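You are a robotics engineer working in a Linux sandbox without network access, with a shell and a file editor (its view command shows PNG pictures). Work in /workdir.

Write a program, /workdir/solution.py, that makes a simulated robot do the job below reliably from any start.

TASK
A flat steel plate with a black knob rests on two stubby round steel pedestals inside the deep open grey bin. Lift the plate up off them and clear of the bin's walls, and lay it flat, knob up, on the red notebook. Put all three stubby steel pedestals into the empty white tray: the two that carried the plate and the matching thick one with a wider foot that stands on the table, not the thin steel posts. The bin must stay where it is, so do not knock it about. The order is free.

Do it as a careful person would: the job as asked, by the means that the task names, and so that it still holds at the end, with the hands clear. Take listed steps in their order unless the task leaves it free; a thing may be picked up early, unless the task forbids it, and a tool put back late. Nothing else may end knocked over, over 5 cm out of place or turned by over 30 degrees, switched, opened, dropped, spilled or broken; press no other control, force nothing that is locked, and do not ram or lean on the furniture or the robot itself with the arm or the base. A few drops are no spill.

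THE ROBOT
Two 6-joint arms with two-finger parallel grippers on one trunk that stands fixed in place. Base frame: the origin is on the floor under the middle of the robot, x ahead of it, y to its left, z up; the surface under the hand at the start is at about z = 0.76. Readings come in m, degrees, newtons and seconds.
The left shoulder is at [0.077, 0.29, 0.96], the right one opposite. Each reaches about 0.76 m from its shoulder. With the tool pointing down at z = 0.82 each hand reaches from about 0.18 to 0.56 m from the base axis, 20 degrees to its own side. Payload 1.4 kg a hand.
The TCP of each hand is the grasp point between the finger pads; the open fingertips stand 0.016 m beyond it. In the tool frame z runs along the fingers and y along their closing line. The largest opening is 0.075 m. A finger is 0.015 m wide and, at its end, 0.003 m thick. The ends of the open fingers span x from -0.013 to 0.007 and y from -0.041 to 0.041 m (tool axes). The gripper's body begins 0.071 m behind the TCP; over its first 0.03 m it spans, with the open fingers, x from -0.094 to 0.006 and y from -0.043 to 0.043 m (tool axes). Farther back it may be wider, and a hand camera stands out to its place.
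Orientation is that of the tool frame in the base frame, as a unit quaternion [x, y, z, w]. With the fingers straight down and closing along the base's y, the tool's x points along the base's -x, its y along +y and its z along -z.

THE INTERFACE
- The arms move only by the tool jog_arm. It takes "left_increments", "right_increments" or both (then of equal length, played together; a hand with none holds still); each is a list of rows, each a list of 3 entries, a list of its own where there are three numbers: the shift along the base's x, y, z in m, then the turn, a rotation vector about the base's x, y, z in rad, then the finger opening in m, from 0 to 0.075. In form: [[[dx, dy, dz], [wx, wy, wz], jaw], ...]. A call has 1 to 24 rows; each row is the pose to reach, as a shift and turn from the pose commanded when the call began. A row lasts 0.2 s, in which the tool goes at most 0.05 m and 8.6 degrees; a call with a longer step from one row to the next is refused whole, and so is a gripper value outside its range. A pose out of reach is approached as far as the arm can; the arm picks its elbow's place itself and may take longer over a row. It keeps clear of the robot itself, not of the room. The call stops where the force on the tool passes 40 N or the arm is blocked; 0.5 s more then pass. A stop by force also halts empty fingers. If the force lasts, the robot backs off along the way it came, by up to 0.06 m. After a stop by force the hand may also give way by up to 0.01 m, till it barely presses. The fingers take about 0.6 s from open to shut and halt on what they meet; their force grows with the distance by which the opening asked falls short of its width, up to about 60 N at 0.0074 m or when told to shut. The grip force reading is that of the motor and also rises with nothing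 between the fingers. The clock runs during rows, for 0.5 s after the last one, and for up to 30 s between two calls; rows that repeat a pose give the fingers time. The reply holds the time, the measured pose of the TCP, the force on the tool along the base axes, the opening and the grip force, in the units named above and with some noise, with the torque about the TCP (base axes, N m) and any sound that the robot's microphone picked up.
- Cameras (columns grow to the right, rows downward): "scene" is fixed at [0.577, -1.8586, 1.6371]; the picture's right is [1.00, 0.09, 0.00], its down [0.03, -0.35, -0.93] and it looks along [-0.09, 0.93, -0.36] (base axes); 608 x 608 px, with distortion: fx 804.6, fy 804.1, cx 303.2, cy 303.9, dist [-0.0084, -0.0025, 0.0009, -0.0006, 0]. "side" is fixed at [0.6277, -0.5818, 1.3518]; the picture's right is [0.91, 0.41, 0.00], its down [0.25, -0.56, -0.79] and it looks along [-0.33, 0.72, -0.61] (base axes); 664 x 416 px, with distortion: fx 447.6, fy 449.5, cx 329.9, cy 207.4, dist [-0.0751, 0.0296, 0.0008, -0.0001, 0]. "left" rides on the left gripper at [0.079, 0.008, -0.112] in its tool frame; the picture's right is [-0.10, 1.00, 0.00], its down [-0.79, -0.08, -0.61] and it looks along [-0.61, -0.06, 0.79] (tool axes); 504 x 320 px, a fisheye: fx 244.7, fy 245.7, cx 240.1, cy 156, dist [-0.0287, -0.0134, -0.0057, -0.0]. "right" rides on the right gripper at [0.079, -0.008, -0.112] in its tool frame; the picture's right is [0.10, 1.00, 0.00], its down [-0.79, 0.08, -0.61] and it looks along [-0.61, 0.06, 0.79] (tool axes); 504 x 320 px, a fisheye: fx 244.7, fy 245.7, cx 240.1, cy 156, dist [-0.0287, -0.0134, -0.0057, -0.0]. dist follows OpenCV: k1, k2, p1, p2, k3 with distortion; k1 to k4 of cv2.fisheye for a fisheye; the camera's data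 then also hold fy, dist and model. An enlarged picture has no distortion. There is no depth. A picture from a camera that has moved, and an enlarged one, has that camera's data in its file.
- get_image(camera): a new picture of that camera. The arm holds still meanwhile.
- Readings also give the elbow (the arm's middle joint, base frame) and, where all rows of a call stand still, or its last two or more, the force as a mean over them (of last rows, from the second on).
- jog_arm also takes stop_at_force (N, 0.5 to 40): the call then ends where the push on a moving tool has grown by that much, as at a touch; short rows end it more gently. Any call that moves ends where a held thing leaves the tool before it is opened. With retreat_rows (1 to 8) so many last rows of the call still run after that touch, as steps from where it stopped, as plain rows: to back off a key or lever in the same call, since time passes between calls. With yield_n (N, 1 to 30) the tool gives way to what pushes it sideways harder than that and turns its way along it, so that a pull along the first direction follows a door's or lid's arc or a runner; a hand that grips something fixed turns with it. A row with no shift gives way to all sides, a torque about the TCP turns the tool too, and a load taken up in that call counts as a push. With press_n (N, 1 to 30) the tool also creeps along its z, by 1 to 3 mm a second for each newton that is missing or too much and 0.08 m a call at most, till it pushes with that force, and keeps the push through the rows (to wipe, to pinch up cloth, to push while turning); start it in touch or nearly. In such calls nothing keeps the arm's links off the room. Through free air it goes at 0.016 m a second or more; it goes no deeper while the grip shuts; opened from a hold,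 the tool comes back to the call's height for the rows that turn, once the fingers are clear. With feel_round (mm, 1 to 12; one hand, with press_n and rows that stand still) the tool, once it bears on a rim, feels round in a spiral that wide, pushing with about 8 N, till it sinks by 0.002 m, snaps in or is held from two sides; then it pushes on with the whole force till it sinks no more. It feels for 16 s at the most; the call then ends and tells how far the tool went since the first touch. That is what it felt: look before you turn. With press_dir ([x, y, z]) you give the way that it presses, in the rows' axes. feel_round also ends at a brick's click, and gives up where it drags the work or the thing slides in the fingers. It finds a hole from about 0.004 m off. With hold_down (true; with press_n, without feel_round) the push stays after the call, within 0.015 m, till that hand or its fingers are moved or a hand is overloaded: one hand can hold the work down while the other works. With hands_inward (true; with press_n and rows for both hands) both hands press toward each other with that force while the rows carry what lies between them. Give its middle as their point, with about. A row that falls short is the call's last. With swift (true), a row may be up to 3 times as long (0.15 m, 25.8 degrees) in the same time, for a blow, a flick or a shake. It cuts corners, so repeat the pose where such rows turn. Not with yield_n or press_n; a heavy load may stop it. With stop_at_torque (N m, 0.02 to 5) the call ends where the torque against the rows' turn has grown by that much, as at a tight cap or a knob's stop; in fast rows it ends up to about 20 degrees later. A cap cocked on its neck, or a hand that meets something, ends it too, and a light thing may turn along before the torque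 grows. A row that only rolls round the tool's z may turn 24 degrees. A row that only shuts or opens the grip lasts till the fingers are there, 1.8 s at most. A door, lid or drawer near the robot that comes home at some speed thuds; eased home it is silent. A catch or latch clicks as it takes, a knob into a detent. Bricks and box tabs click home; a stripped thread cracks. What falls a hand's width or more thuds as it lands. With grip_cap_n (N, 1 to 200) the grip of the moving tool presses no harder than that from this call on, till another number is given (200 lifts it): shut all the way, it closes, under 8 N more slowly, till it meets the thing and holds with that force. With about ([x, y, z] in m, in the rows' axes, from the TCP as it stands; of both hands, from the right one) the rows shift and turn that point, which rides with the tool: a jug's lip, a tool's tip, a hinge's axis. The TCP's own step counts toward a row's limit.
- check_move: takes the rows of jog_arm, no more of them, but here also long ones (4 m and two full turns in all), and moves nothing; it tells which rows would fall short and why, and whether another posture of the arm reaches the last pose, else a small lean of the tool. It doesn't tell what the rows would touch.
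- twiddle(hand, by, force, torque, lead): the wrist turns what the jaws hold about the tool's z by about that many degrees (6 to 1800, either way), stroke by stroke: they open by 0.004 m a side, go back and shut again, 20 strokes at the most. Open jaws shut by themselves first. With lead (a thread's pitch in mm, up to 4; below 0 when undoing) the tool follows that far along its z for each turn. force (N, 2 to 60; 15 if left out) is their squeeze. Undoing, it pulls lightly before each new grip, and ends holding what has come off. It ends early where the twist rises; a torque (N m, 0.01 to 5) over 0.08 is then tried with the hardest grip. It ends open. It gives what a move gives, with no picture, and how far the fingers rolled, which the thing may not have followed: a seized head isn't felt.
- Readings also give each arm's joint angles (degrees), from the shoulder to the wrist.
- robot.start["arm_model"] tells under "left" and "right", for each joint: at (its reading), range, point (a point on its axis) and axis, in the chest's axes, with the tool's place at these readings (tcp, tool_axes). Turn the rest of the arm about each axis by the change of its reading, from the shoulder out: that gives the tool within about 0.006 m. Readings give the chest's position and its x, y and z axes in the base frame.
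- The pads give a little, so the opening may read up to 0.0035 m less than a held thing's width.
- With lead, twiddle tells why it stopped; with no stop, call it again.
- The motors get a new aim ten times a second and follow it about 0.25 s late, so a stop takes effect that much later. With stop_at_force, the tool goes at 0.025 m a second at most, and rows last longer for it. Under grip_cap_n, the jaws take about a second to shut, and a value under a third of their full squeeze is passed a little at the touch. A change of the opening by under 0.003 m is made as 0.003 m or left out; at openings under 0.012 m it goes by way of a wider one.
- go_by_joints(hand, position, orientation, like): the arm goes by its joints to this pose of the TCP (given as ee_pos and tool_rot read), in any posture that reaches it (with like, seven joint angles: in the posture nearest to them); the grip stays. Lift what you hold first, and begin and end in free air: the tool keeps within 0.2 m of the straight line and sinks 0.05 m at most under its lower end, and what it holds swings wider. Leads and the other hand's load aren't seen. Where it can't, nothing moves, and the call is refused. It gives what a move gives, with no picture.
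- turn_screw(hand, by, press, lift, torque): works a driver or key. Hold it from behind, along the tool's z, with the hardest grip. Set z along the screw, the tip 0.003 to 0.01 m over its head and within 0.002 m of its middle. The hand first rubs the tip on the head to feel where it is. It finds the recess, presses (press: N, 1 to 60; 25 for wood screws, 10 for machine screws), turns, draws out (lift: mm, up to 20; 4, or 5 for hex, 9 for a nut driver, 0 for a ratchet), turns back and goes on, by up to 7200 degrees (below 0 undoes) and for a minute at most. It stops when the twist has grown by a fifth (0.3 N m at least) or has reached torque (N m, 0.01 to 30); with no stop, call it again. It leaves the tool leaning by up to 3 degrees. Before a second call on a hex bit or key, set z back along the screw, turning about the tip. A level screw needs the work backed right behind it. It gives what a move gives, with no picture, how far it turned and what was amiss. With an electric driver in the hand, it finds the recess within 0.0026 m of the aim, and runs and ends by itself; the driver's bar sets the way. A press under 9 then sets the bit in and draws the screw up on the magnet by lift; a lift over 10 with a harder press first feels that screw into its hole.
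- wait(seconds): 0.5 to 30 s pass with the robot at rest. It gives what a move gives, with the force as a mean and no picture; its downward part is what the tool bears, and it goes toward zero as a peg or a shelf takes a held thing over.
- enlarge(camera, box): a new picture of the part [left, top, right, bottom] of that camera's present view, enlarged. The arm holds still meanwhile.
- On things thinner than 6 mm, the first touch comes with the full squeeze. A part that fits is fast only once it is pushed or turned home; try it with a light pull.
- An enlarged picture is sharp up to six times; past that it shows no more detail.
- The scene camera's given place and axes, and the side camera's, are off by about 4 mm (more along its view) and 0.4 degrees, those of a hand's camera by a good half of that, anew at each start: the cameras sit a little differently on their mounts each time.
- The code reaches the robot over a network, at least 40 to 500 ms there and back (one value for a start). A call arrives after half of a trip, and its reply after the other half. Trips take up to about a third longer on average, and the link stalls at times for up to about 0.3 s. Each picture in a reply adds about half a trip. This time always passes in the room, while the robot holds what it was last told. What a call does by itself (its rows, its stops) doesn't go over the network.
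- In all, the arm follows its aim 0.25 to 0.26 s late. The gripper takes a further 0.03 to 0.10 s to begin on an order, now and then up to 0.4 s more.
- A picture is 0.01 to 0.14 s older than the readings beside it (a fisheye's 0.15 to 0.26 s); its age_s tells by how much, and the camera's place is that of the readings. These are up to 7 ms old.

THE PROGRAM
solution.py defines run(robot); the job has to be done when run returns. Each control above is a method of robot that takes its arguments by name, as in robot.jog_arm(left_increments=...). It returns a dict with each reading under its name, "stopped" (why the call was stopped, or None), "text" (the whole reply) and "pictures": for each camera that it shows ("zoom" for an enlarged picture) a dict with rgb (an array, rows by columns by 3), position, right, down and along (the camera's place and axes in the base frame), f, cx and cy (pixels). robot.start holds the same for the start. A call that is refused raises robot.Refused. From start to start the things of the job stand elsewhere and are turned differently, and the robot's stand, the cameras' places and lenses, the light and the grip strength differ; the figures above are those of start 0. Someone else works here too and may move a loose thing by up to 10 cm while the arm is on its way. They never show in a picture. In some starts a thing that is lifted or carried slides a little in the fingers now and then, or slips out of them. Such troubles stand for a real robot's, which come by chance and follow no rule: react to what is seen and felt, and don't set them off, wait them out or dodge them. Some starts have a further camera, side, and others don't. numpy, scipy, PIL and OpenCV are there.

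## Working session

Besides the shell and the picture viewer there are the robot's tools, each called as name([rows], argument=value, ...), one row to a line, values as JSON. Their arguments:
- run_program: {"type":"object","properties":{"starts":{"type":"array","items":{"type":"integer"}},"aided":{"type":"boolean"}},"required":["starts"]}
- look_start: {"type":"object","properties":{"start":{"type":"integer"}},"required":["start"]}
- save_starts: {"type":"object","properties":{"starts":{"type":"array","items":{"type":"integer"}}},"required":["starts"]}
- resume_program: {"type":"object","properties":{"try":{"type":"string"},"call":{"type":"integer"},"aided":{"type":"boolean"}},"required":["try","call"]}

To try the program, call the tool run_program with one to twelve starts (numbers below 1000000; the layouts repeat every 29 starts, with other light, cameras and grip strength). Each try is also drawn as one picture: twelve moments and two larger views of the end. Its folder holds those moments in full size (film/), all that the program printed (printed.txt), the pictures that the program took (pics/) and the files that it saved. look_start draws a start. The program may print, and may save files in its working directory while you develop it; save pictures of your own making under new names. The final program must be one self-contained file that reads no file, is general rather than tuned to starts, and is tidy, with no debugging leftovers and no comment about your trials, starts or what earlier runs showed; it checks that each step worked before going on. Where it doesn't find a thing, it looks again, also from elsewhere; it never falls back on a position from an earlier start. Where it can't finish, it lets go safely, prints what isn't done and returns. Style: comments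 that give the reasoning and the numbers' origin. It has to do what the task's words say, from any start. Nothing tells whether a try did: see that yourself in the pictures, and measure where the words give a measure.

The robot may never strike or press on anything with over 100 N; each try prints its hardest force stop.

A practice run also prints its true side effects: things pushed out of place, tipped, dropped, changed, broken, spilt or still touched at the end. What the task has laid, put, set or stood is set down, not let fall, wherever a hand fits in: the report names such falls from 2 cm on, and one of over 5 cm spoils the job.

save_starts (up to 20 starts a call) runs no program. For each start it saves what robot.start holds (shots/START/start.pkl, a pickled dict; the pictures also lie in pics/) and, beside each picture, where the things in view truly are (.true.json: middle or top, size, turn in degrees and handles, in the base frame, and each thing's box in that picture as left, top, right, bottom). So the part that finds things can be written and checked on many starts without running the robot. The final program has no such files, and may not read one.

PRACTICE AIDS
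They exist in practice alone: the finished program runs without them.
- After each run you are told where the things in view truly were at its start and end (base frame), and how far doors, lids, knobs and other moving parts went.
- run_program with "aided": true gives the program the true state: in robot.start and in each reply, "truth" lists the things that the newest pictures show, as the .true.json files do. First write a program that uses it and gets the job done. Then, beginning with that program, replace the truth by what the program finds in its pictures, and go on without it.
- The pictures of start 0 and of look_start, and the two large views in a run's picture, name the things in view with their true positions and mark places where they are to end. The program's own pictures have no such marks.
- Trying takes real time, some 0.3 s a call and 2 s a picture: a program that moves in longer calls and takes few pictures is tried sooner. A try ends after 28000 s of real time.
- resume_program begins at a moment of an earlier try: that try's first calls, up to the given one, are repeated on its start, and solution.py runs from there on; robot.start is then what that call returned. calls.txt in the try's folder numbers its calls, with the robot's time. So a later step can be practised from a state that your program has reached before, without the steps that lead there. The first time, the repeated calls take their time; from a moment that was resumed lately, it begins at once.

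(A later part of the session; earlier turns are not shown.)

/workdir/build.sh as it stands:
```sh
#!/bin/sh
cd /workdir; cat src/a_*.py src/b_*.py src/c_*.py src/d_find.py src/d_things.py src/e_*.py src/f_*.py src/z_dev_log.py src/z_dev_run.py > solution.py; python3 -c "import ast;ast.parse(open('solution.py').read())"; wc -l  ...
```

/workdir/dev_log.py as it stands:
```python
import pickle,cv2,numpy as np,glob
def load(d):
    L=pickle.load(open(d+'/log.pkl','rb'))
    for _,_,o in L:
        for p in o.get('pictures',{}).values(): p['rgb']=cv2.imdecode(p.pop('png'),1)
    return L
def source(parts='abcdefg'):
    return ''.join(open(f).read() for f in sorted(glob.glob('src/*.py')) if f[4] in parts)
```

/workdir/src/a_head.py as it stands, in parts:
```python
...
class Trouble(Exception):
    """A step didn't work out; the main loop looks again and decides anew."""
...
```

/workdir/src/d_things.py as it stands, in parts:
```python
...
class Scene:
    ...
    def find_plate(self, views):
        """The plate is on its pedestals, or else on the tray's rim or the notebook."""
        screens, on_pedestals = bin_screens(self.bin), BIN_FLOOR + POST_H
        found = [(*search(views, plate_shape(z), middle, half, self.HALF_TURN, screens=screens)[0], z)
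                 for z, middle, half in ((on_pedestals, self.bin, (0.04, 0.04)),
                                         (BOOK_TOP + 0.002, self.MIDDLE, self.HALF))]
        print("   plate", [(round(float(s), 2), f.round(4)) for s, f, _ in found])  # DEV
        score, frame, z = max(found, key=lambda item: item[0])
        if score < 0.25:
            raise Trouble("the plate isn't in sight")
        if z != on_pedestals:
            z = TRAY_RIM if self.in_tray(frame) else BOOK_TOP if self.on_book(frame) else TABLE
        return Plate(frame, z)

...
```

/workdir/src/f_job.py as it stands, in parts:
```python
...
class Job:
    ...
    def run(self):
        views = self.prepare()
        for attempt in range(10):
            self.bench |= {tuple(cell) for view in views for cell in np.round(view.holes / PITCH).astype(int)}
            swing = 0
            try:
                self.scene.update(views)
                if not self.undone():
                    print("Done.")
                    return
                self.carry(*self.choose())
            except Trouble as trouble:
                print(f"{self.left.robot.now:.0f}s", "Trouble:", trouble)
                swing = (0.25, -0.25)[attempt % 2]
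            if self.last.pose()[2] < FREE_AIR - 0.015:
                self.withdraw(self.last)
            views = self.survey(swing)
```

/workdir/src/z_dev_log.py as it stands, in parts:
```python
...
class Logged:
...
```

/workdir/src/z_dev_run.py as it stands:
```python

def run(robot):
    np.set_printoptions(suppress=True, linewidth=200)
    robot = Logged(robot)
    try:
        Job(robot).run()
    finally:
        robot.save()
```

View /workdir/v/a.png

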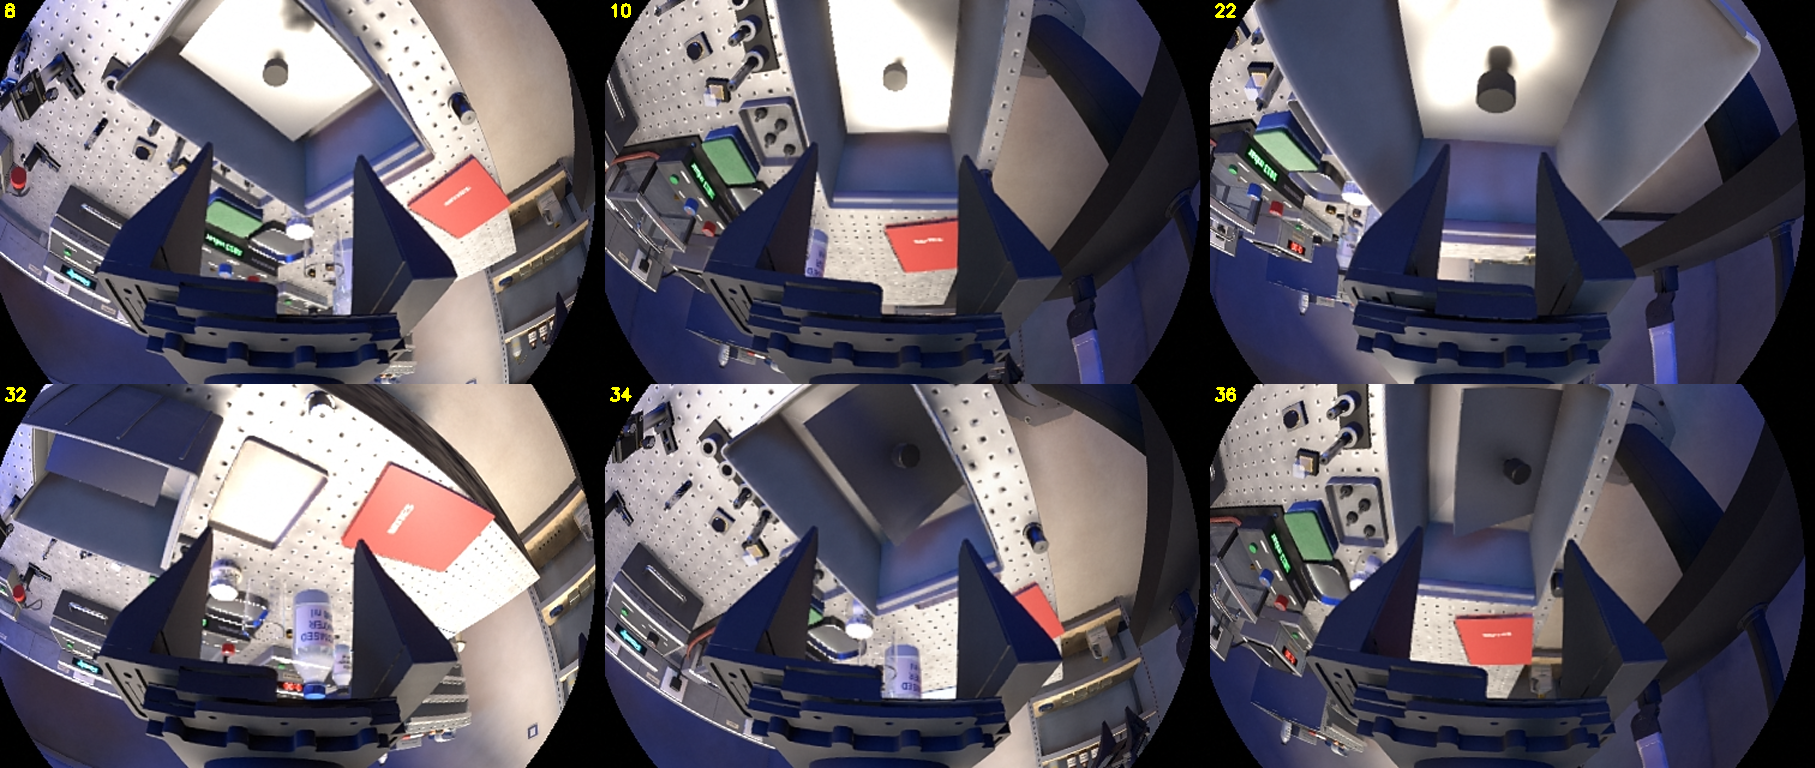

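```bash
cd /workdir; python3 - <<'E'
from dev_log import *
L=load('runs/008_start3');last={}
for i,(n,k,o) in enumerate(L):
    for t in o.get('truth',[]):
        if t['name'] in('bath lid','tall pedestal'):
            t={k:v for k,v in t.items() if k!='box'}
            key=str(t)
            if key not in last: last[key]=1;print(i,t)
E
sed -i 's/for attempt in range(10):/failures = 0\n        for attempt in range(10):/; s/                swing = (0.25, -0.25)\[attempt % 2\]/                swing = (0.25, -0.25)[attempt % 2]\n                failures += 1\n                if failures > 2:\n                    return/' src/f_job.py; sed -i 's/if score < 0.25:\n            raise Trouble("the plate/XX/' src/d_things.py; python3 - <<'E'
s=open('/workdir/src/d_things.py').read()
s=s.replace('''        if score < 0.25:
            raise Trouble("the plate''','''        if score < 0.3:
            raise Trouble("the plate''')
open('/workdir/src/d_things.py','w').write(s)
s=open('/workdir/src/z_dev_run.py').read()
s=s.replace('''    robot = Logged(robot)
''','''    robot = Logged(robot)
    import builtins
    notes = open("notes.txt", "w")
    def say(*a):
        builtins.print(*a, file=notes, flush=True)
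        if not str(a[0]).startswith((" ", "offset")) and "CARRY" not in str(a[0]):
            builtins.print(*a)
    run.__globals__["print"] = say
''')
open('/workdir/src/z_dev_run.py','w').write(s)
E
./build.sh
```

```text
0 {'name': 'bath lid', 'centre': [0.5, -0.155, 0.816], 'size': [0.165, 0.116, 0.028], 'yaw': -90.0, 'tilt': 0, 'foot_top_z': [0.802, 0.83]}
0 {'name': 'tall pedestal', 'centre': [0.367, 0.046, 0.779], 'size': [0.032, 0.032, 0.038], 'yaw': -135.0, 'tilt': 0, 'foot_top_z': [0.76, 0.798]}
28 {'name': 'bath lid', 'centre': [0.472, -0.154, 0.808], 'size': [0.165, 0.116, 0.028], 'yaw': -90.0, 'tilt': 34, 'foot_top_z': [0.764, 0.853]}
168 {'name': 'bath lid', 'centre': [0.479, -0.151, 0.811], 'size': [0.165, 0.116, 0.028], 'yaw': -90.0, 'tilt': 25, 'foot_top_z': [0.764, 0.859]}
169 {'name': 'bath lid', 'centre': [0.483, -0.149, 0.815], 'size': [0.165, 0.116, 0.028], 'yaw': -90.0, 'tilt': 22, 'foot_top_z': [0.764, 0.866]}
171 {'name': 'bath lid', 'centre': [0.484, -0.147, 0.816], 'size': [0.165, 0.116, 0.028], 'yaw': -90.0, 'tilt': 23, 'foot_top_z': [0.764, 0.868]}
172 {'name': 'bath lid', 'centre': [0.488, -0.155, 0.818], 'size': [0.165, 0.116, 0.028], 'yaw': -91.0, 'tilt': 29, 'foot_top_z': [0.764, 0.873]}
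173 {'name': 'bath lid', 'centre': [0.501, -0.191, 0.819], 'size': [0.165, 0.116, 0.028], 'yaw': -81.0, 'tilt': 32, 'foot_top_z': [0.764, 0.875]}
174 {'name': 'bath lid', 'centre': [0.501, -0.191, 0.82], 'size': [0.165, 0.116, 0.028], 'yaw': -81.0, 'tilt': 32, 'foot_top_z': [0.764, 0.876]}
175 {'name': 'bath lid', 'centre': [0.502, -0.192, 0.82], 'size': [0.165, 0.116, 0.028], 'yaw': -81.0, 'tilt': 33, 'foot_top_z': [0.764, 0.877]}
176 {'name': 'bath lid', 'centre': [0.503, -0.193, 0.82], 'size': [0.165, 0.116, 0.028], 'yaw': -82.0, 'tilt': 33, 'foot_top_z': [0.764, 0.877]}
178 {'name': 'bath lid', 'centre': [0.503, -0.193, 0.82], 'size': [0.165, 0.116, 0.028], 'yaw': -82.0, 'tilt': 33, 'foot_top_z': [0.764, 0.876]}
180 {'name': 'bath lid', 'centre': [0.5, -0.164, 0.807], 'size': [0.165, 0.116, 0.028], 'yaw': -81.0, 'tilt': 21, 'foot_top_z': [0.764, 0.849]}
1180 solution.py
```

run_program(starts=[0,1,2,4,5,6,7,8], aided=true)

```text
start 0: the program ran to its end; ended at 490 s after 260 calls; force stops 0; side effects: none; picture: runs/009_start0/film.png
truly, at the start (base frame, m): bath lid middle [0.5, -0.155, 0.816], turned -90.0 degrees; notebook middle [0.461, 0.238, 0.766], turned 173.0 degrees; drying tray top [0.51, 0.05, 0.761], turned 0.0 degrees; tall pedestal middle [0.368, -0.015, 0.779], turned 73.0 degrees; parts bin middle [0.5, -0.15, 0.822], turned 0.0 degrees; drying tray middle [0.51, 0.05, 0.769], turned 0.0 degrees; long optical post middle [0.66, -0.17, 0.803], turned -90.0 degrees; short optical post middle [0.66, -0.21, 0.791], turned -90.0 degrees; post rack middle [0.66, -0.23, 0.773], turned -90.0 degrees; upper mirror knob middle [0.667, -0.382, 0.862], turned to 0.0 degrees (shut 0.0, open 120.0); thumbscrew middle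 [0.658, -0.063, 0.775], turned -90.0 degrees; lid middle [0.685, 0.235, 0.943], turned -90.0 degrees; lower mirror knob middle [0.691, -0.358, 0.828], turned to 0.0 degrees (shut 0.0, open 120.0); thumbscrew middle [0.682, -0.086, 0.775], turned -90.0 degrees; screw tray middle [0.67, -0.05, 0.771], turned -90.0 degrees; thumbscrew middle [0.658, -0.017, 0.775], turned -90.0 degrees
truly, at the end (base frame, m): bath lid middle [0.455, 0.236, 0.787], turned 84.0 degrees; notebook middle [0.461, 0.238, 0.766], turned 173.0 degrees; tall pedestal middle [0.467, 0.053, 0.783], turned -175.0 degrees; drying tray top [0.51, 0.05, 0.761], turned 0.0 degrees; tall pedestal middle [0.511, 0.052, 0.783], turned -155.0 degrees; tall pedestal middle [0.552, 0.049, 0.783], turned 93.0 degrees; parts bin middle [0.5, -0.15, 0.822], turned 0.0 degrees
truly, parts that move: upper mirror knob turns from 0 (shut) to 120 (open) degrees: 0 at the start, 0 to 0 on the way, 0 at the end; lower mirror knob turns from 0 (shut) to 120 (open) degrees: 0 at the start, 0 to 0 on the way, 0 at the end
425s Trouble: there is no safe way to go on
458s Trouble: there is no safe way to go on
490s Trouble: there is no safe way to go on

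start 1: the program ran to its end; ended at 377 s after 216 calls; force stops 0; side effects: none; picture: runs/009_start1/film.png
truly, at the start (base frame, m): bath lid middle [0.45, -0.155, 0.816], turned -90.0 degrees; notebook middle [0.458, 0.238, 0.766], turned 87.0 degrees; drying tray top [0.46, 0.05, 0.761], turned 0.0 degrees; tall pedestal middle [0.353, 0.046, 0.779], turned 174.0 degrees; parts bin middle [0.45, -0.15, 0.822], turned 0.0 degrees; drying tray middle [0.46, 0.05, 0.769], turned 0.0 degrees; long optical post middle [0.61, -0.17, 0.803], turned -90.0 degrees; short optical post middle [0.61, -0.21, 0.791], turned -90.0 degrees; post rack middle [0.61, -0.23, 0.773], turned -90.0 degrees; thumbscrew middle [0.608, -0.063, 0.775], turned -90.0 degrees; lid middle [0.635, 0.235, 0.943], turned -90.0 degrees; upper mirror knob middle [0.617, -0.382, 0.862], turned to 0.0 degrees (shut 0.0, open 120.0); thumbscrew middle [0.632, -0.086, 0.775], turned -90.0 degrees; screw tray middle [0.62, -0.05, 0.771], turned -90.0 degrees; thumbscrew middle [0.608, -0.017, 0.775], turned -90.0 degrees; lid middle [0.62, 0.06, 0.81], turned -90.0 degrees
truly, at the end (base frame, m): bath lid middle [0.459, 0.233, 0.787], turned 175.0 degrees; notebook middle [0.458, 0.238, 0.766], turned 87.0 degrees; tall pedestal middle [0.412, 0.052, 0.783], turned 173.0 degrees; drying tray top [0.46, 0.05, 0.761], turned 0.0 degrees; tall pedestal middle [0.459, 0.049, 0.783], turned -160.0 degrees; tall pedestal middle [0.506, 0.051, 0.783], turned 174.0 degrees; upper mirror knob middle [0.617, -0.382, 0.862], turned to 0.0 degrees (shut 0.0, open 120.0); parts bin middle [0.45, -0.15, 0.822], turned 0.0 degrees; cured mirror middle [0.583, -0.55, 0.768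], turned -98.0 degrees; lower mirror knob middle [0.641, -0.358, 0.828], turned to 0.0 degrees (shut 0.0, open 120.0)
truly, parts that move: upper mirror knob turns from 0 (shut) to 120 (open) degrees: 0 at the start, 0 to 0 on the way, 0 at the end; lower mirror knob turns from 0 (shut) to 120 (open) degrees: 0 at the start, 0 to 0 on the way, 0 at the end
Done.

start 2: the program crashed; ended at 0 s after 1 calls; force stops 0; side effects: none; picture: runs/009_start2/film.png
truly, at the start (base frame, m): bath lid middle [0.45, -0.105, 0.816], turned -90.0 degrees; notebook middle [0.457, 0.311, 0.766], turned 175.0 degrees; drying tray top [0.46, 0.1, 0.761], turned 0.0 degrees; tall pedestal middle [0.331, 0.019, 0.779], turned 128.0 degrees; drying tray middle [0.46, 0.1, 0.769], turned 0.0 degrees; parts bin middle [0.45, -0.1, 0.822], turned 0.0 degrees; lid middle [0.62, 0.11, 0.81], turned -90.0 degrees; lid middle [0.635, 0.285, 0.943], turned -90.0 degrees; crystal jar middle [0.62, 0.11, 0.786], turned -90.0 degrees; thumbscrew middle [0.608, 0.033, 0.775], turned -90.0 degrees; doubling crystal middle [0.62, 0.11, 0.769], turned -70.0 degrees; lab beaker middle [0.635, 0.19, 0.807], turned -90.0 degrees; upper mirror knob middle [0.617, -0.332, 0.862], turned to 0.0 degrees (shut 0.0, open 120.0); cured mirror middle [0.583, -0.5, 0.768], turned -98.0 degrees; thumbscrew middle [0.608, -0.013, 0.775], turned -90.0 degrees; deionised water bottle middle [0.635, 0.285, 0.854], turned -90.0 degrees
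truly, at the end (base frame, m): bath lid middle [0.45, -0.105, 0.816], turned -90.0 degrees; notebook middle [0.457, 0.311, 0.766], turned 175.0 degrees; drying tray top [0.46, 0.1, 0.761], turned 0.0 degrees; tall pedestal middle [0.331, 0.019, 0.779], turned 128.0 degrees; drying tray middle [0.46, 0.1, 0.769], turned 0.0 degrees; parts bin middle [0.45, -0.1, 0.822], turned 0.0 degrees; lid middle [0.62, 0.11, 0.81], turned -90.0 degrees; lid middle [0.635, 0.285, 0.943], turned -90.0 degrees; crystal jar middle [0.62, 0.11, 0.786], turned -90.0 degrees; thumbscrew middle [0.608, 0.033, 0.775], turned -90.0 degrees; doubling crystal middle [0.62, 0.11, 0.769], turned -70.0 degrees; lab beaker middle [0.635, 0.19, 0.807], turned -90.0 degrees; upper mirror knob middle [0.617, -0.332, 0.862], turned to 0.0 degrees (shut 0.0, open 120.0); cured mirror middle [0.583, -0.5, 0.768], turned -98.0 degrees; thumbscrew middle [0.608, -0.013, 0.775], turned -90.0 degrees; deionised water bottle middle [0.635, 0.285, 0.854], turned -90.0 degrees
truly, parts that move: upper mirror knob turns from 0 (shut) to 120 (open) degrees: 0 at the start, 0 to 0 on the way, 0 at the end
Traceback (most recent call last):
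  File "solution.py", line 1178, in run
    Job(robot).run()
    ~~~~~~~~~~~~~~^^
  File "solution.py", line 1127, in run
    views = self.prepare()
  File "solution.py", line 970, in prepare
    arm.fly(raised(arm.pose(), max(arm.parking[2] - arm.pose()[2], 0)), arm.parking)
    ~~~~~~~^^^^^^^^^^^^^^^^^^^^^^^^^^^^^^^^^^^^^^^^^^^^^^^^^^^^^^^^^^^^^^^^^^^^^^^^^
  File "solution.py", line 492, in fly
    self.follow([self.pose(), *poses], 0.03, rest=2)
    ~~~~~~~~~~~^^^^^^^^^^^^^^^^^^^^^^^^^^^^^^^^^^^^^
  File "solution.py", line 475, in follow
    self.play(self.solve(densify(np.array(poses), step)[1:])[0] + self.bias, step, rest)
    ~~~~~~~~~^^^^^^^^^^^^^^^^^^^^^^^^^^^^^^^^^^^^^^^^^^^^^^^^^^^^^^^^^^^^^^^^^^^^^^^^^^^
  File "solution.py", line 467, in play
    self.reply = self.robot.jog_arm(**{self.side + "_increments": increments})
                 ~~~~~~~~~~~~~~~~~~^^^^^^^^^^^^^^^^^^^^^^^^^^^^^^^^^^^^^^^^^^^
  File "solution.py", line 1158, in call
    o = f(**kw); self.log.append((name, kw, o)); self.now = o.get("time_s", self.now); return o
Refused: 0.0751 is not a number from 0 to 0.075

start 4: the program ran to its end; ended at 499 s after 269 calls; force stops 0; side effects: none; picture: runs/009_start4/film.png
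truly, at the start (base frame, m): bath lid middle [0.5, -0.155, 0.816], turned -90.0 degrees; notebook middle [0.504, 0.267, 0.766], turned 43.0 degrees; drying tray top [0.528, 0.045, 0.761], turned 6.0 degrees; tall pedestal middle [0.371, -0.055, 0.779], turned 9.0 degrees; parts bin middle [0.5, -0.15, 0.822], turned 0.0 degrees; long optical post middle [0.66, -0.17, 0.803], turned -90.0 degrees; short optical post middle [0.66, -0.21, 0.791], turned -90.0 degrees; drying tray middle [0.528, 0.045, 0.769], turned 6.0 degrees; post rack middle [0.66, -0.23, 0.773], turned -90.0 degrees; upper mirror knob middle [0.667, -0.382, 0.862], turned to 0.0 degrees (shut 0.0, open 120.0); thumbscrew middle [0.658, -0.063, 0.775], turned -90.0 degrees; lower mirror knob middle [0.691, -0.358, 0.828], turned to 0.0 degrees (shut 0.0, open 120.0); thumbscrew middle [0.682, -0.086, 0.775], turned -90.0 degrees; screw tray middle [0.67, -0.05, 0.771], turned -90.0 degrees; thumbscrew middle [0.658, -0.017, 0.775], turned -90.0 degrees; thumbscrew middle [0.682, -0.04, 0.775], turned -90.0 degrees
truly, at the end (base frame, m): bath lid middle [0.507, 0.263, 0.787], turned 131.0 degrees; notebook middle [0.504, 0.267, 0.766], turned 43.0 degrees; tall pedestal middle [0.479, -0.2, 0.783], turned -75.0 degrees; drying tray top [0.528, 0.045, 0.761], turned 6.0 degrees; tall pedestal middle [0.53, 0.049, 0.783], turned -163.0 degrees; tall pedestal middle [0.371, -0.055, 0.779], turned 9.0 degrees; parts bin middle [0.5, -0.15, 0.822], turned 0.0 degrees; long optical post middle [0.66, -0.17, 0.803], turned -90.0 degrees; short optical post middle [0.66, -0.21, 0.791], turned -90.0 degrees; post rack middle [0.66, -0.23, 0.773], turned -90.0 degrees; thumbscrew middle [0.658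, -0.063, 0.775], turned -90.0 degrees; thumbscrew middle [0.682, -0.086, 0.775], turned -90.0 degrees; screw tray middle [0.67, -0.05, 0.771], turned -90.0 degrees; upper mirror knob middle [0.667, -0.382, 0.862], turned to 0.0 degrees (shut 0.0, open 120.0); lower mirror knob middle [0.691, -0.358, 0.828], turned to 0.0 degrees (shut 0.0, open 120.0); drying tray middle [0.528, 0.045, 0.769], turned 6.0 degrees
truly, parts that move: upper mirror knob turns from 0 (shut) to 120 (open) degrees: 0 at the start, 0 to 0 on the way, 0 at the end; lower mirror knob turns from 0 (shut) to 120 (open) degrees: 0 at the start, 0 to 0 on the way, 0 at the end
Putting it back, as the load finds no support at the right height
400s Trouble: the right arm stopped in row 8 (right hand): the held thing left the tool; the commanded pose is now the measured one
454s Trouble: the right arm stopped in row 9 (right hand): the held thing left the tool; the commanded pose is now the measured one
498s Trouble: the pedestal is no longer there

start 5: the program ran to its end; ended at 408 s after 221 calls; force stops 0; side effects: none; picture: runs/009_start5/film.png
truly, at the start (base frame, m): bath lid middle [0.55, -0.155, 0.816], turned -90.0 degrees; notebook middle [0.564, 0.248, 0.766], turned -24.0 degrees; drying tray top [0.56, 0.05, 0.761], turned 0.0 degrees; tall pedestal middle [0.421, -0.004, 0.779], turned -8.0 degrees; parts bin middle [0.55, -0.15, 0.822], turned 0.0 degrees; drying tray middle [0.56, 0.05, 0.769], turned 0.0 degrees; long optical post middle [0.71, -0.17, 0.803], turned -90.0 degrees; post rack middle [0.71, -0.23, 0.773], turned -90.0 degrees; upper mirror knob middle [0.717, -0.382, 0.862], turned to 0.0 degrees (shut 0.0, open 120.0);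 thumbscrew middle [0.708, -0.063, 0.775], turned -90.0 degrees; lid middle [0.735, 0.235, 0.943], turned -90.0 degrees; thumbscrew middle [0.732, -0.086, 0.775], turned -90.0 degrees; screw tray middle [0.72, -0.05, 0.771], turned -90.0 degrees; thumbscrew middle [0.708, -0.017, 0.775], turned -90.0 degrees; lid middle [0.72, 0.06, 0.81], turned -90.0 degrees
truly, at the end (base frame, m): bath lid middle [0.564, 0.243, 0.787], turned -120.0 degrees; notebook middle [0.564, 0.248, 0.766], turned -24.0 degrees; tall pedestal middle [0.519, 0.052, 0.783], turned -169.0 degrees; drying tray top [0.56, 0.05, 0.761], turned 0.0 degrees; tall pedestal middle [0.583, -0.083, 0.783], turned -92.0 degrees; tall pedestal middle [0.606, 0.046, 0.783], turned 20.0 degrees
truly, parts that move: upper mirror knob turns from 0 (shut) to 120 (open) degrees: 0 at the start, 0 to 0 on the way, 0 at the end; lower mirror knob turns from 0 (shut) to 120 (open) degrees: 0 at the start, 0 to 0 on the way, 0 at the end
194s Trouble: the pedestal is no longer there
372s Trouble: there is no safe way to go on
408s Trouble: there is no safe way to go on

start 6: the program ran to its end; ended at 441 s after 228 calls; force stops 0; side effects: none; picture: runs/009_start6/film.png
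truly, at the start (base frame, m): bath lid middle [0.5, -0.155, 0.816], turned -90.0 degrees; notebook middle [0.46, 0.213, 0.766], turned 98.0 degrees; drying tray top [0.51, 0.05, 0.761], turned 0.0 degrees; tall pedestal middle [0.366, 0.074, 0.779], turned 60.0 degrees; parts bin middle [0.5, -0.15, 0.822], turned 0.0 degrees; drying tray middle [0.51, 0.05, 0.769], turned 0.0 degrees; long optical post middle [0.66, -0.17, 0.803], turned -90.0 degrees; short optical post middle [0.66, -0.21, 0.791], turned -90.0 degrees; post rack middle [0.66, -0.23, 0.773], turned -90.0 degrees; thumbscrew middle [0.658, -0.063, 0.775], turned -90.0 degrees; upper mirror knob middle [0.667, -0.382, 0.862], turned to 0.0 degrees (shut 0.0, open 120.0); lid middle [0.685, 0.235, 0.943], turned -90.0 degrees; lid middle [0.67, 0.06, 0.81], turned -90.0 degrees; thumbscrew middle [0.682, -0.086, 0.775], turned -90.0 degrees; screw tray middle [0.67, -0.05, 0.771], turned -90.0 degrees; thumbscrew middle [0.658, -0.017, 0.775], turned -90.0 degrees
truly, at the end (base frame, m): bath lid middle [0.459, 0.212, 0.787], turned -171.0 degrees; notebook middle [0.46, 0.213, 0.766], turned 98.0 degrees; tall pedestal middle [0.458, 0.043, 0.783], turned -174.0 degrees; drying tray top [0.51, 0.05, 0.761], turned 0.0 degrees; tall pedestal middle [0.512, 0.05, 0.783], turned -160.0 degrees; tall pedestal middle [0.554, 0.05, 0.783], turned 100.0 degrees; parts bin middle [0.5, -0.15, 0.822], turned 0.0 degrees
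truly, parts that move: upper mirror knob turns from 0 (shut) to 120 (open) degrees: 0 at the start, 0 to 0 on the way, 0 at the end; lower mirror knob turns from 0 (shut) to 120 (open) degrees: 0 at the start, 0 to 0 on the way, 0 at the end
216s Trouble: the pedestal is no longer there
405s Trouble: there is no safe way to go on
Done.

start 7: the program ran to its end; ended at 470 s after 229 calls; force stops 0; side effects: none; picture: runs/009_start7/film.png
truly, at the start (base frame, m): bath lid middle [0.5, -0.155, 0.816], turned -90.0 degrees; notebook middle [0.441, 0.283, 0.766], turned -27.0 degrees; drying tray top [0.51, 0.05, 0.761], turned 0.0 degrees; tall pedestal middle [0.398, 0.014, 0.779], turned -6.0 degrees; parts bin middle [0.5, -0.15, 0.822], turned 0.0 degrees; drying tray middle [0.51, 0.05, 0.769], turned 0.0 degrees; long optical post middle [0.66, -0.17, 0.803], turned -90.0 degrees; short optical post middle [0.66, -0.21, 0.791], turned -90.0 degrees; post rack middle [0.66, -0.23, 0.773], turned -90.0 degrees; thumbscrew middle [0.658, -0.063, 0.775], turned -90.0 degrees; upper mirror knob middle [0.667, -0.382, 0.862], turned to 0.0 degrees (shut 0.0, open 120.0); thumbscrew middle [0.682, -0.086, 0.775], turned -90.0 degrees; screw tray middle [0.67, -0.05, 0.771], turned -90.0 degrees; thumbscrew middle [0.658, -0.017, 0.775], turned -90.0 degrees; lid middle [0.685, 0.235, 0.943], turned -90.0 degrees; lower mirror knob middle [0.691, -0.358, 0.828], turned to 0.0 degrees (shut 0.0, open 120.0)
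truly, at the end (base frame, m): bath lid middle [0.443, 0.281, 0.787], turned -122.0 degrees; notebook middle [0.441, 0.283, 0.766], turned -27.0 degrees; tall pedestal middle [0.529, -0.121, 0.783], turned -82.0 degrees; drying tray top [0.51, 0.049, 0.761], turned 0.0 degrees; tall pedestal middle [0.466, 0.049, 0.783], turned 18.0 degrees; upper mirror knob middle [0.667, -0.382, 0.862], turned to 0.0 degrees (shut 0.0, open 120.0); parts bin middle [0.5, -0.15, 0.822], turned 0.0 degrees; cured mirror middle [0.633, -0.55, 0.768], turned -98.0 degrees
truly, parts that move: upper mirror knob turns from 0 (shut) to 120 (open) degrees: 0 at the start, 0 to 0 on the way, 0 at the end; lower mirror knob turns from 0 (shut) to 120 (open) degrees: 0 at the start, 0 to 0 on the way, 0 at the end
314s Trouble: the pedestal is no longer there
431s Trouble: there is no safe way to go on
470s Trouble: there is no safe way to go on

start 8: the program ran to its end; ended at 131 s after 60 calls; force stops 0; side effects: bath lid was dropped, not set down; picture: runs/009_start8/film.png
truly, at the start (base frame, m): bath lid middle [0.55, -0.205, 0.816], turned -90.0 degrees; notebook middle [0.569, 0.294, 0.766], turned -83.0 degrees; drying tray top [0.56, 0.0, 0.761], turned 0.0 degrees; tall pedestal middle [0.453, -0.044, 0.779], turned 161.0 degrees; drying tray middle [0.56, 0.0, 0.769], turned 0.0 degrees; parts bin middle [0.55, -0.2, 0.822], turned 0.0 degrees
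truly, at the end (base frame, m): bath lid middle [0.522, -0.208, 0.808], turned -90.0 degrees; notebook middle [0.569, 0.294, 0.766], turned -83.0 degrees; drying tray top [0.56, 0.0, 0.761], turned 0.0 degrees; tall pedestal middle [0.453, -0.044, 0.779], turned 161.0 degrees
truly, parts that move: upper mirror knob turns from 0 (shut) to 120 (open) degrees: 0 at the start, 0 to 0 on the way, 0 at the end; lower mirror knob turns from 0 (shut) to 120 (open) degrees: 0 at the start, 0 to 0 on the way, 0 at the end
69s Trouble: the right arm stopped in row 15 (right hand): the held thing left the tool; the commanded pose is now the measured one
99s Trouble: the plate isn't in sight
131s Trouble: the plate isn't in sight
```

```bash
cd /workdir; cat > dev_tr.py <<'E'
import sys
from dev_log import *
for d in sys.argv[1:]:
    print('==',d);L=load(d);last={}
    for i,(n,k,o) in enumerate(L):
        if o.get('stopped') or o.get('heard'): 
            s=[kk for kk in k if 'incr' in kk][0].split('_')[0] if n=='jog_arm' else 'right'
            print(i,o.get('time_s'),'STOP',o.get('stopped'),o.get('heard'),o.get(s+'_ee_pos'),o.get(s+'_gripper_width'))
        for t in o.get('truth',[]):
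            if t['name'] in('bath lid','tall pedestal','notebook','drying tray','parts bin') and 'centre' in t:
                key=(t['name'],)+tuple(np.round(np.array(t['centre'])/0.004))+(t['tilt']//4,)
                if key not in last and (n!='jog_arm' or o.get('stopped') or t['name']!='tall pedestal' and t['name']!='bath lid' or len(sys.argv)==2): last[key]=1;print(i,n[:3],t['name'],t['centre'],t['yaw'],'tilt',t['tilt'])
E
grep -v lock runs/009_start8/notes.txt; python3 dev_tr.py runs/009_start8;  grep -v "lock\|down \|notebook\|plate \[" runs/009_start1/notes.txt
```

```text
offset scores [546. 475. 395. 375.]
   bin 0.37 [ 0.5616 -0.1854  0.    ]
   notebook 0.34 [0.578  0.3074 1.6835]
   plate [(0.52, array([ 0.563 , -0.1922,  0.    ])), (0.22, array([ 0.5654, -0.1666,  0.008 ]))]
   tray 0.41 [0.5706 0.02   0.    ]
   pedestal 0.24 [ 0.4652 -0.0312]
   pedestal 0.11 [ 0.6266 -0.054 ]
   pedestal 0.11 [0.392  0.4206]
   pedestal 0.1 [0.392 0.442]
   pedestal 0.09 [0.436  0.3026]
   pedestal 0.08 [ 0.4934 -0.1906]
   choice plate [(inf, inf), (inf, inf)]
   choice plate [(inf, inf), (0.36, 0.11)]
37s CARRY right plate [  0.563  -0.192   0.824 -30.002  28.002] [ 0.541  0.035  0.8   40.003 28.002]
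   hover 0.35 [-1.4  0. ] True
   grip 0.0231 51.7 [-0.1 -0.1 -0.9 -2.   1.6]
69s Trouble: the right arm stopped in row 15 (right hand): the held thing left the tool; the commanded pose is now the measured one
   notebook 0.34 [0.5792 0.308  1.6755]
   plate [(0.2, array([ 0.551, -0.193, -0.008])), (0.22, array([0.5628, 0.0146, 1.5708]))]
99s Trouble: the plate isn't in sight
   notebook 0.31 [0.58   0.3074 1.6835]
   plate [(0.28, array([ 0.551 , -0.1832,  0.    ])), (0.26, array([0.5628, 0.0092, 1.5628]))]
131s Trouble: the plate isn't in sight
== runs/009_start8
0 sta bath lid [0.55, -0.205, 0.816] -90.0 tilt 0
0 sta notebook [0.569, 0.294, 0.766] -83.0 tilt 0
0 sta tall pedestal [0.453, -0.044, 0.779] 161.0 tilt 0
0 sta drying tray [0.56, 0.0, 0.769] 0.0 tilt 0
0 sta parts bin [0.55, -0.2, 0.822] 0.0 tilt 0
30 69.2 STOP stopped in row 15 (right hand): the held thing left the tool; the commanded pose is now the measured one thud [0.5471, -0.2025, 0.9425] 0.0
30 jog bath lid [0.522, -0.208, 0.808] -90.0 tilt 34
offset scores [493. 374. 287. 259.]
   bin 0.38 [ 0.4604 -0.1602 -0.016 ]
   tray 0.45 [0.4714 0.0386 0.    ]
   pedestal 0.29 [0.3648 0.034 ]
   pedestal 0.13 [ 0.53  -0.292]
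   pedestal 0.13 [0.3274 0.4386]
   pedestal 0.12 [ 0.4054 -0.0526]
   pedestal 0.11 [0.392  0.4386]
   hover 0.32 [1.4 0.6] True
   grip 0.023 57.6 [0.2 0.4 0.4 4.9 0.5]
   lifted 0.023 [ -2.6  -0.9 -16.9   4.8 -11.4]
   across 0.023 [-1.  -2.1  7.5 -0.9  3.3]
     eased [2.7 1.9 2.5 2.6 8.8] [6.5, 6.3, 1.7]
     open [ 2.   1.2 -1.6  4.9  8.7] [0.8, 1.8, 0.4] 0.04
   pedestal 0.32 [ 0.4626 -0.212 ]
   pedestal 0.3 [0.3652 0.034 ]
   pedestal 0.27 [ 0.4626 -0.1614]
   hover 0.34 [-2.6  1.4] True
   grip 0.023 58.1 [-0.3 -0.   0.1  2.8 -0.2]
   lifted 0.023 [ -6.1   2.3 -21.6   3.9 -37.5]
   across 0.023 [-0.   0.9  1.4  6.3 -2.2]
     eased [ 0.9 -0.5  0.3 -2.1  2.2] [-0.1, 0.5, 3.2]
     open [ 1.9 -0.5  0.2 -2.2  6.3] [0.6, -0.2, 1.9] 0.04
   tray 0.43 [0.4708 0.038  0.016 ]
   pedestal 0.32 [ 0.4626 -0.212 ]
   pedestal 0.28 [0.3652 0.034 ]
   pedestal 0.27 [ 0.4626 -0.1614]
   choice pedestal [(inf, inf), (0.14, 0.03)]
172s CARRY right pedestal [ 0.463 -0.161  0.792 90.007 20.001] [ 0.471  0.038  0.789 20.001 20.001]
   hover 0.34 [1.4 2.6] False
   grip 0.024 57.6 [-0.1 -0.5 -1.4 -3.6 -0.3]
   lifted 0.024 [ -2.4  -0.8 -16.3  -0.5 -12. ]
   across 0.024 [-1.1 -1.7  8.1  1.5  6.1]
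     eased [ 1.3  2.1  3.5  3.4 10.4] [-2.4, -2.6, 2.4]
     open [ 1.3  1.9  3.  -0.3  9.2] [-5.7, -4.9, 0.3] 0.04
   tray 0.44 [0.4706 0.0386 0.008 ]
   pedestal 0.3 [0.3652 0.034 ]
   pedestal 0.28 [0.4726 0.036 ]
   pedestal 0.25 [ 0.4634 -0.2114]
   choice pedestal [(inf, inf), (0.27, 0.08)]
240s CARRY right pedestal [ 0.463 -0.211  0.792 90.007 16.001] [ 0.427  0.038  0.789  0.    16.001]
   hover 0.34 [-0.6 -0.6] True
   grip 0.024 58.1 [-0.3 -0.1 -1.  -4.7  0.6]
   lifted 0.024 [ -3.8  -0.4 -17.8  -5.1  -9.8]
   across 0.0237 [-1.4 -0.8  7.6  8.1  1.4]
     eased [-0.2  1.   3.8  1.7  1.8] [-2.6, -1.6, 3.2]
     open [0.3 1.6 0.8 0.5 7.5] [0.4, 0.9, 0.4] 0.0397
   tray 0.44 [0.4712 0.0386 0.    ]
   pedestal 0.29 [0.3652 0.034 ]
   pedestal 0.26 [0.4252 0.0386]
   pedestal 0.23 [0.4726 0.036 ]
   choice pedestal [(0.41, 0.12), (0.45, 0.12)]
310s CARRY left pedestal [ 0.365  0.034  0.788  0.    28.002] [ 0.515  0.039  0.789  0.    28.002]
   hover 0.18 [0.8 0. ] True
   grip 0.024 57.9 [ 0.2  0.5 -0.2  0.2  3. ]
   lifted 0.024 [ -5.2   6.2 -16.6   0.8 -27.6]
   across 0.024 [-0.5  0.4  7.4  7.1 13.9]
     eased [ 3.1 -0.6  3.9  0.8 14. ] [1.6, -0.4, 0.9]
     open [ 3.  -0.7  3.8  0.8 14. ] [-1.1, 0.9, 1.9] 0.04
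   tray 0.42 [0.4714 0.0386 0.    ]
   pedestal 0.24 [0.4252 0.0386]
   pedestal 0.21 [0.4726 0.036 ]
   pedestal 0.2 [0.52   0.0374]
Done.
```

```bash
cd /workdir; grep -v "lock\|notebook\|plate \[\|pedestal 0.[01]\|tray 0" runs/009_start4/notes.txt | sed -n '1,200p' | awk '/down/{n++; if(n>14 && !f) next} /CARRY right pedestal/{f=1;n=0} {print}' | cut -c1-170 | head -150; python3 dev_tr.py runs/009_start4 runs/009_start5 runs/009_start6 runs/009_start7
```

```text
offset scores [520. 350. 272. 257.]
   bin 0.4 [ 0.5116 -0.1614  0.    ]
   pedestal 0.28 [ 0.3828 -0.0668]
   hover 0.4 [-0.6  2.6] False
   grip 0.0228 52.9 [-0.5  0.2 -2.4  2.4 -0.2]
   lifted 0.0228 [-2.4  0.6 -7.3  0.5 -1. ]
   across 0.0228 [ -2.6  -2.5  -0.8  12.4 -22.5]
     down 15 [-0.3 -0.3 13.7  0.9 -3.3] [3.7, 4.6, -0.7]
     down 12 [ 0.6  0.3 13.8 -2.4  3.2] [2.2, 1.9, -0.2]
     down 9 [ 1.6  1.1 13.7 -1.3  5.2] [2.4, 1.9, 0.3]
     down 6 [ 0.9  2.3 11.5  1.7  9.8] [7.1, 6.4, -2.2]
     down 3 [ 0.9  0.3  7.3 -0.7  7.8] [5.2, 5.4, -0.6]
     down 0 [ 0.8  0.4  6.6 -0.7  7.8] [-2.8, -2.9, 0.2]
     down -3 [ 1.1  0.5  4.1 -0.7  9.7] [0.8, 1.3, 2.9]
     down -6 [ 1.5  0.6  3.2 -0.2 11.7] [-1.4, -1.6, 0.8]
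     down -9 [ 1.4  0.7  0.8 -0.7  9.7] [-1.0, -1.5, 1.2]
     down -12 [ 1.5  0.7  0.6 -0.7  9.7] [0.7, 1.0, 2.7]
     down -15 [ 1.7  0.8  0.3 -0.7  9.7] [-0.3, 0.6, 3.4]
     down -18 [ 2.3  0.8 -1.1 -0.8 13.5] [-5.4, -3.7, 1.4]
     eased [ 2.3  0.8 -0.8 -0.8 13.5] [-8.9, -6.9, 0.7]
     open [ 1.1  1.6 -0.3  1.7 11.7] [0.1, 0.4, 0.9] 0.0396
   pedestal 0.26 [ 0.5126 -0.212 ]
   pedestal 0.24 [ 0.5126 -0.1614]
   pedestal 0.23 [ 0.3828 -0.0674]
   hover 0.32 [-3.2  1.4] True
   grip 0.023 52.9 [-0.7  0.2 -1.9 -0.8 -3. ]
   lifted 0.023 [ -5.6   0.2 -16.1   1.1 -27.4]
   across 0.023 [3.  1.2 2.3 0.4 3.3]
     down 15 [ 1.4  0.7 18.1 -5.3  3. ] [2.5, -0.5, -0.1]
     down 12 [ 2.   0.6 15.9 -5.5  4.4] [0.3, -0.7, 1.1]
     eased [ 2.3  0.5 -2.1 -3.9  7.2] [0.9, 0.2, 1.9]
     open [ 2.5  0.3 -2.2 -5.4  6.3] [0.4, 0.8, 0.7] 0.0401
   pedestal 0.28 [ 0.5126 -0.212 ]
   pedestal 0.27 [ 0.5132 -0.1614]
   pedestal 0.23 [ 0.3826 -0.0674]
   choice pedestal [(inf, inf), (0.24, 0.03)]
200s CARRY right pedestal [ 0.513 -0.161  0.792 90.007 28.002] [ 0.539  0.034  0.789 15.001 28.002]
   hover 0.26 [-0.8  3.4] False
   grip 0.024 52.2 [-0.2  1.  -0.9 -1.6  0.7]
   lifted 0.024 [ -2.    1.1 -11.   -2.2  -4.9]
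   across 0.024 [-2.8  0.4  1.8  8.3 -8. ]
     down 15 [ 2.1  0.3 18.6  0.  12.5] [-3.4, -2.6, 0.7]
     down 12 [ 2.2  0.4 18.5  0.  12.5] [5.1, 4.0, 2.2]
     down 9 [ 2.1  0.8 18.3  2.4 12.6] [3.1, 2.3, 2.7]
     down 6 [ 2.3  1.4 18.3  2.3 16.5] [2.5, 2.1, 3.8]
Putting it back, as the load finds no support at the right height
   lifted 0.024 [ -2.7  -2.  -16.7  -7.9 -38.5]
   across 0.024 [ 1.  -0.3  8.8 -5.3 -9.2]
     down 15 [ 0.1  0.1 15.4  0.5  0.7] [-1.4, 0.0, 0.3]
     down 12 [ 0.2  0.6 14.6  2.2  2.4] [-2.5, -0.3, 1.2]
     down 9 [ 0.4  0.3 14.4  0.8  2.1] [-3.2, -1.1, 1.9]
     down 6 [ 0.7  1.2 14.4  1.8  6.5] [-2.5, 0.4, 3.2]
     eased [ 0.7  1.5 14.9  1.8  6.5] [-1.9, -1.0, 0.7]
     open [ 0.8  1.4 15.1  1.5  5.2] [0.2, -0.9, 0.6] 0.0398
   pedestal 0.29 [ 0.5128 -0.2114]
   pedestal 0.27 [ 0.514  -0.1606]
   pedestal 0.24 [ 0.3826 -0.0674]
   choice pedestal [(inf, inf), (0.24, 0.03)]
295s CARRY right pedestal [ 0.514 -0.161  0.792 90.007 28.002] [ 0.539  0.035  0.789 15.001 28.002]
   hover 0.24 [-0.6  1.4] False
   grip 0.024 53.3 [-1.8  0.2 -2.8  0.3 -0.7]
   lifted 0.024 [-1.6  0.8 -8.5 -1.  -4.2]
   across 0.024 [-2.3 -2.2  9.1  7.1  6.4]
     down 15 [ 0.1  0.5 18.1  4.  -2.3] [-3.8, -3.5, -1.0]
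     down 12 [ 1.7  2.3 17.6  3.   6.5] [-7.7, -6.8, -0.4]
     down 9 [ 1.   1.8 14.   1.9  1.7] [-7.9, -6.8, -0.4]
     down 6 [ 1.4  1.6 11.8  1.9  1.6] [-0.8, -2.4, 0.2]
     down 3 [2.6 1.9 9.9 0.1 6. ] [4.2, 3.7, -0.6]
     down 0 [ 3.4  2.9  8.2  1.  10.4] [0.8, -0.3, 0.6]
     down -3 [2.9 3.  5.6 0.5 8.2] [-0.2, -0.1, 0.7]
     down -6 [2.2 2.7 2.  3.  6.5] [0.6, -0.3, 0.6]
     down -9 [1.9 2.8 1.3 3.  6.5] [-0.2, -2.1, 0.6]
     down -12 [ 3.2  3.8  1.1  1.1 14.7] [-3.5, -3.5, 1.2]
     down -15 [ 4.4  4.4  1.4  2.2 19.6] [2.8, 2.1, 2.2]
     eased [ 4.6  4.2  1.8  2.2 19.5] [-5.0, -4.7, -1.1]
     open [ 4.9  4.2  2.   2.2 19.5] [0.1, -0.3, 0.3] 0.0401
   pedestal 0.3 [ 0.5132 -0.212 ]
   pedestal 0.25 [ 0.3828 -0.0674]
   pedestal 0.25 [0.5432 0.036 ]
   choice pedestal [(inf, inf), (0.29, 0.07)]
375s CARRY right pedestal [ 0.513 -0.212  0.792 90.007 24.002] [ 0.495  0.03   0.789  5.    24.002]
   hover 0.29 [-0.8  0.6] True
   grip 0.024 52.8 [-0.7 -0.5 -1.3 -0.3  0.8]
400s Trouble: the right arm stopped in row 8 (right hand): the held thing left the tool; the commanded pose is now the measured one
   pedestal 0.33 [ 0.5026 -0.212 ]
   pedestal 0.28 [0.544 0.036]
   pedestal 0.27 [ 0.3828 -0.0674]
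   choice pedestal [(inf, inf), (0.31, 0.07)]
432s CARRY right pedestal [ 0.503 -0.212  0.792 90.007 24.002] [ 0.496  0.03   0.789  5.    24.002]
   hover 0.28 [0. 0.] True
   grip 0.024 52.9 [-1.3  0.4 -0.6  3.3  2.5]
454s Trouble: the right arm stopped in row 9 (right hand): the held thing left the tool; the commanded pose is now the measured one
   pedestal 0.29 [ 0.492  -0.2114]
   pedestal 0.25 [0.5428 0.0354]
   pedestal 0.24 [ 0.3826 -0.0666]
   choice pedestal [(inf, inf), (0.42, 0.12)]
487s CARRY right pedestal [ 0.492 -0.211  0.792  0.    20.001] [ 0.496  0.03   0.789 10.001 20.001]
   hover 0.0 [-15.6 -15.6] True
498s Trouble: the pedestal is no longer there
== runs/009_start4
0 sta bath lid [0.5, -0.155, 0.816] -90.0 tilt 0
0 sta notebook [0.504, 0.267, 0.766] 43.0 tilt 0
0 sta tall pedestal [0.371, -0.055, 0.779] 9.0 tilt 0
0 sta parts bin [0.5, -0.15, 0.822] 0.0 tilt 0
0 sta drying tray [0.528, 0.045, 0.769] 6.0 tilt 0
54 get bath lid [0.528, 0.047, 0.792] 177.0 tilt 0
56 get tall pedestal [0.5, -0.2, 0.783] -90.0 tilt 0
56 get tall pedestal [0.5, -0.15, 0.783] -90.0 tilt 0
101 get bath lid [0.507, 0.263, 0.787] 131.0 tilt 0
200 get tall pedestal [0.53, 0.049, 0.783] -163.0 tilt 0
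225 400.5 STOP stopped in row 8 (right hand): the held thing left the tool; the commanded pose is now the measured one None [0.4965, -0.2033, 0.8446] 0.0
225 jog tall pedestal [0.49, -0.201, 0.783] -89.0 tilt 0
250 454.1 STOP stopped in row 9 (right hand): the held thing left the tool; the commanded pose is now the measured one None [0.4876, -0.2044, 0.8625] 0.0
250 jog tall pedestal [0.479, -0.2, 0.783] -75.0 tilt 0
== runs/009_start5
0 sta bath lid [0.55, -0.155, 0.816] -90.0 tilt 0
0 sta notebook [0.564, 0.248, 0.766] -24.0 tilt 0
0 sta tall pedestal [0.421, -0.004, 0.779] -8.0 tilt 0
0 sta parts bin [0.55, -0.15, 0.822] 0.0 tilt 0
0 sta drying tray [0.56, 0.05, 0.769] 0.0 tilt 0
48 get bath lid [0.557, 0.054, 0.792] -165.0 tilt 0
50 get tall pedestal [0.55, -0.2, 0.783] -90.0 tilt 0
50 get tall pedestal [0.55, -0.15, 0.783] -90.0 tilt 0
90 get bath lid [0.564, 0.243, 0.787] -120.0 tilt 0
105 get tall pedestal [0.583, -0.083, 0.783] -92.0 tilt 0
151 get tall pedestal [0.519, 0.052, 0.783] -169.0 tilt 0
195 get tall pedestal [0.606, 0.046, 0.783] 20.0 tilt 0
== runs/009_start6
0 sta bath lid [0.5, -0.155, 0.816] -90.0 tilt 0
0 sta notebook [0.46, 0.213, 0.766] 98.0 tilt 0
0 sta tall pedestal [0.366, 0.074, 0.779] 60.0 tilt 0
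0 sta parts bin [0.5, -0.15, 0.822] 0.0 tilt 0
0 sta drying tray [0.51, 0.05, 0.769] 0.0 tilt 0
53 get bath lid [0.459, 0.212, 0.787] -171.0 tilt 0
55 get tall pedestal [0.5, -0.2, 0.783] -90.0 tilt 0
55 get tall pedestal [0.5, -0.15, 0.783] -90.0 tilt 0
99 get tall pedestal [0.512, 0.05, 0.783] -160.0 tilt 0
159 get tall pedestal [0.458, 0.043, 0.783] -174.0 tilt 0
202 get tall pedestal [0.554, 0.05, 0.783] 100.0 tilt 0
== runs/009_start7
0 sta bath lid [0.5, -0.155, 0.816] -90.0 tilt 0
0 sta notebook [0.441, 0.283, 0.766] -27.0 tilt 0
0 sta tall pedestal [0.398, 0.014, 0.779] -6.0 tilt 0
0 sta parts bin [0.5, -0.15, 0.822] 0.0 tilt 0
0 sta drying tray [0.51, 0.05, 0.769] 0.0 tilt 0
53 get bath lid [0.509, 0.052, 0.792] -169.0 tilt 0
55 get tall pedestal [0.5, -0.2, 0.783] -90.0 tilt 0
55 get tall pedestal [0.5, -0.15, 0.783] -90.0 tilt 0
97 get bath lid [0.443, 0.281, 0.787] -122.0 tilt 0
143 get tall pedestal [0.51, 0.047, 0.783] -158.0 tilt 0
158 get tall pedestal [0.529, -0.121, 0.783] -82.0 tilt 0
203 get tall pedestal [0.466, 0.049, 0.783] 18.0 tilt 0
```

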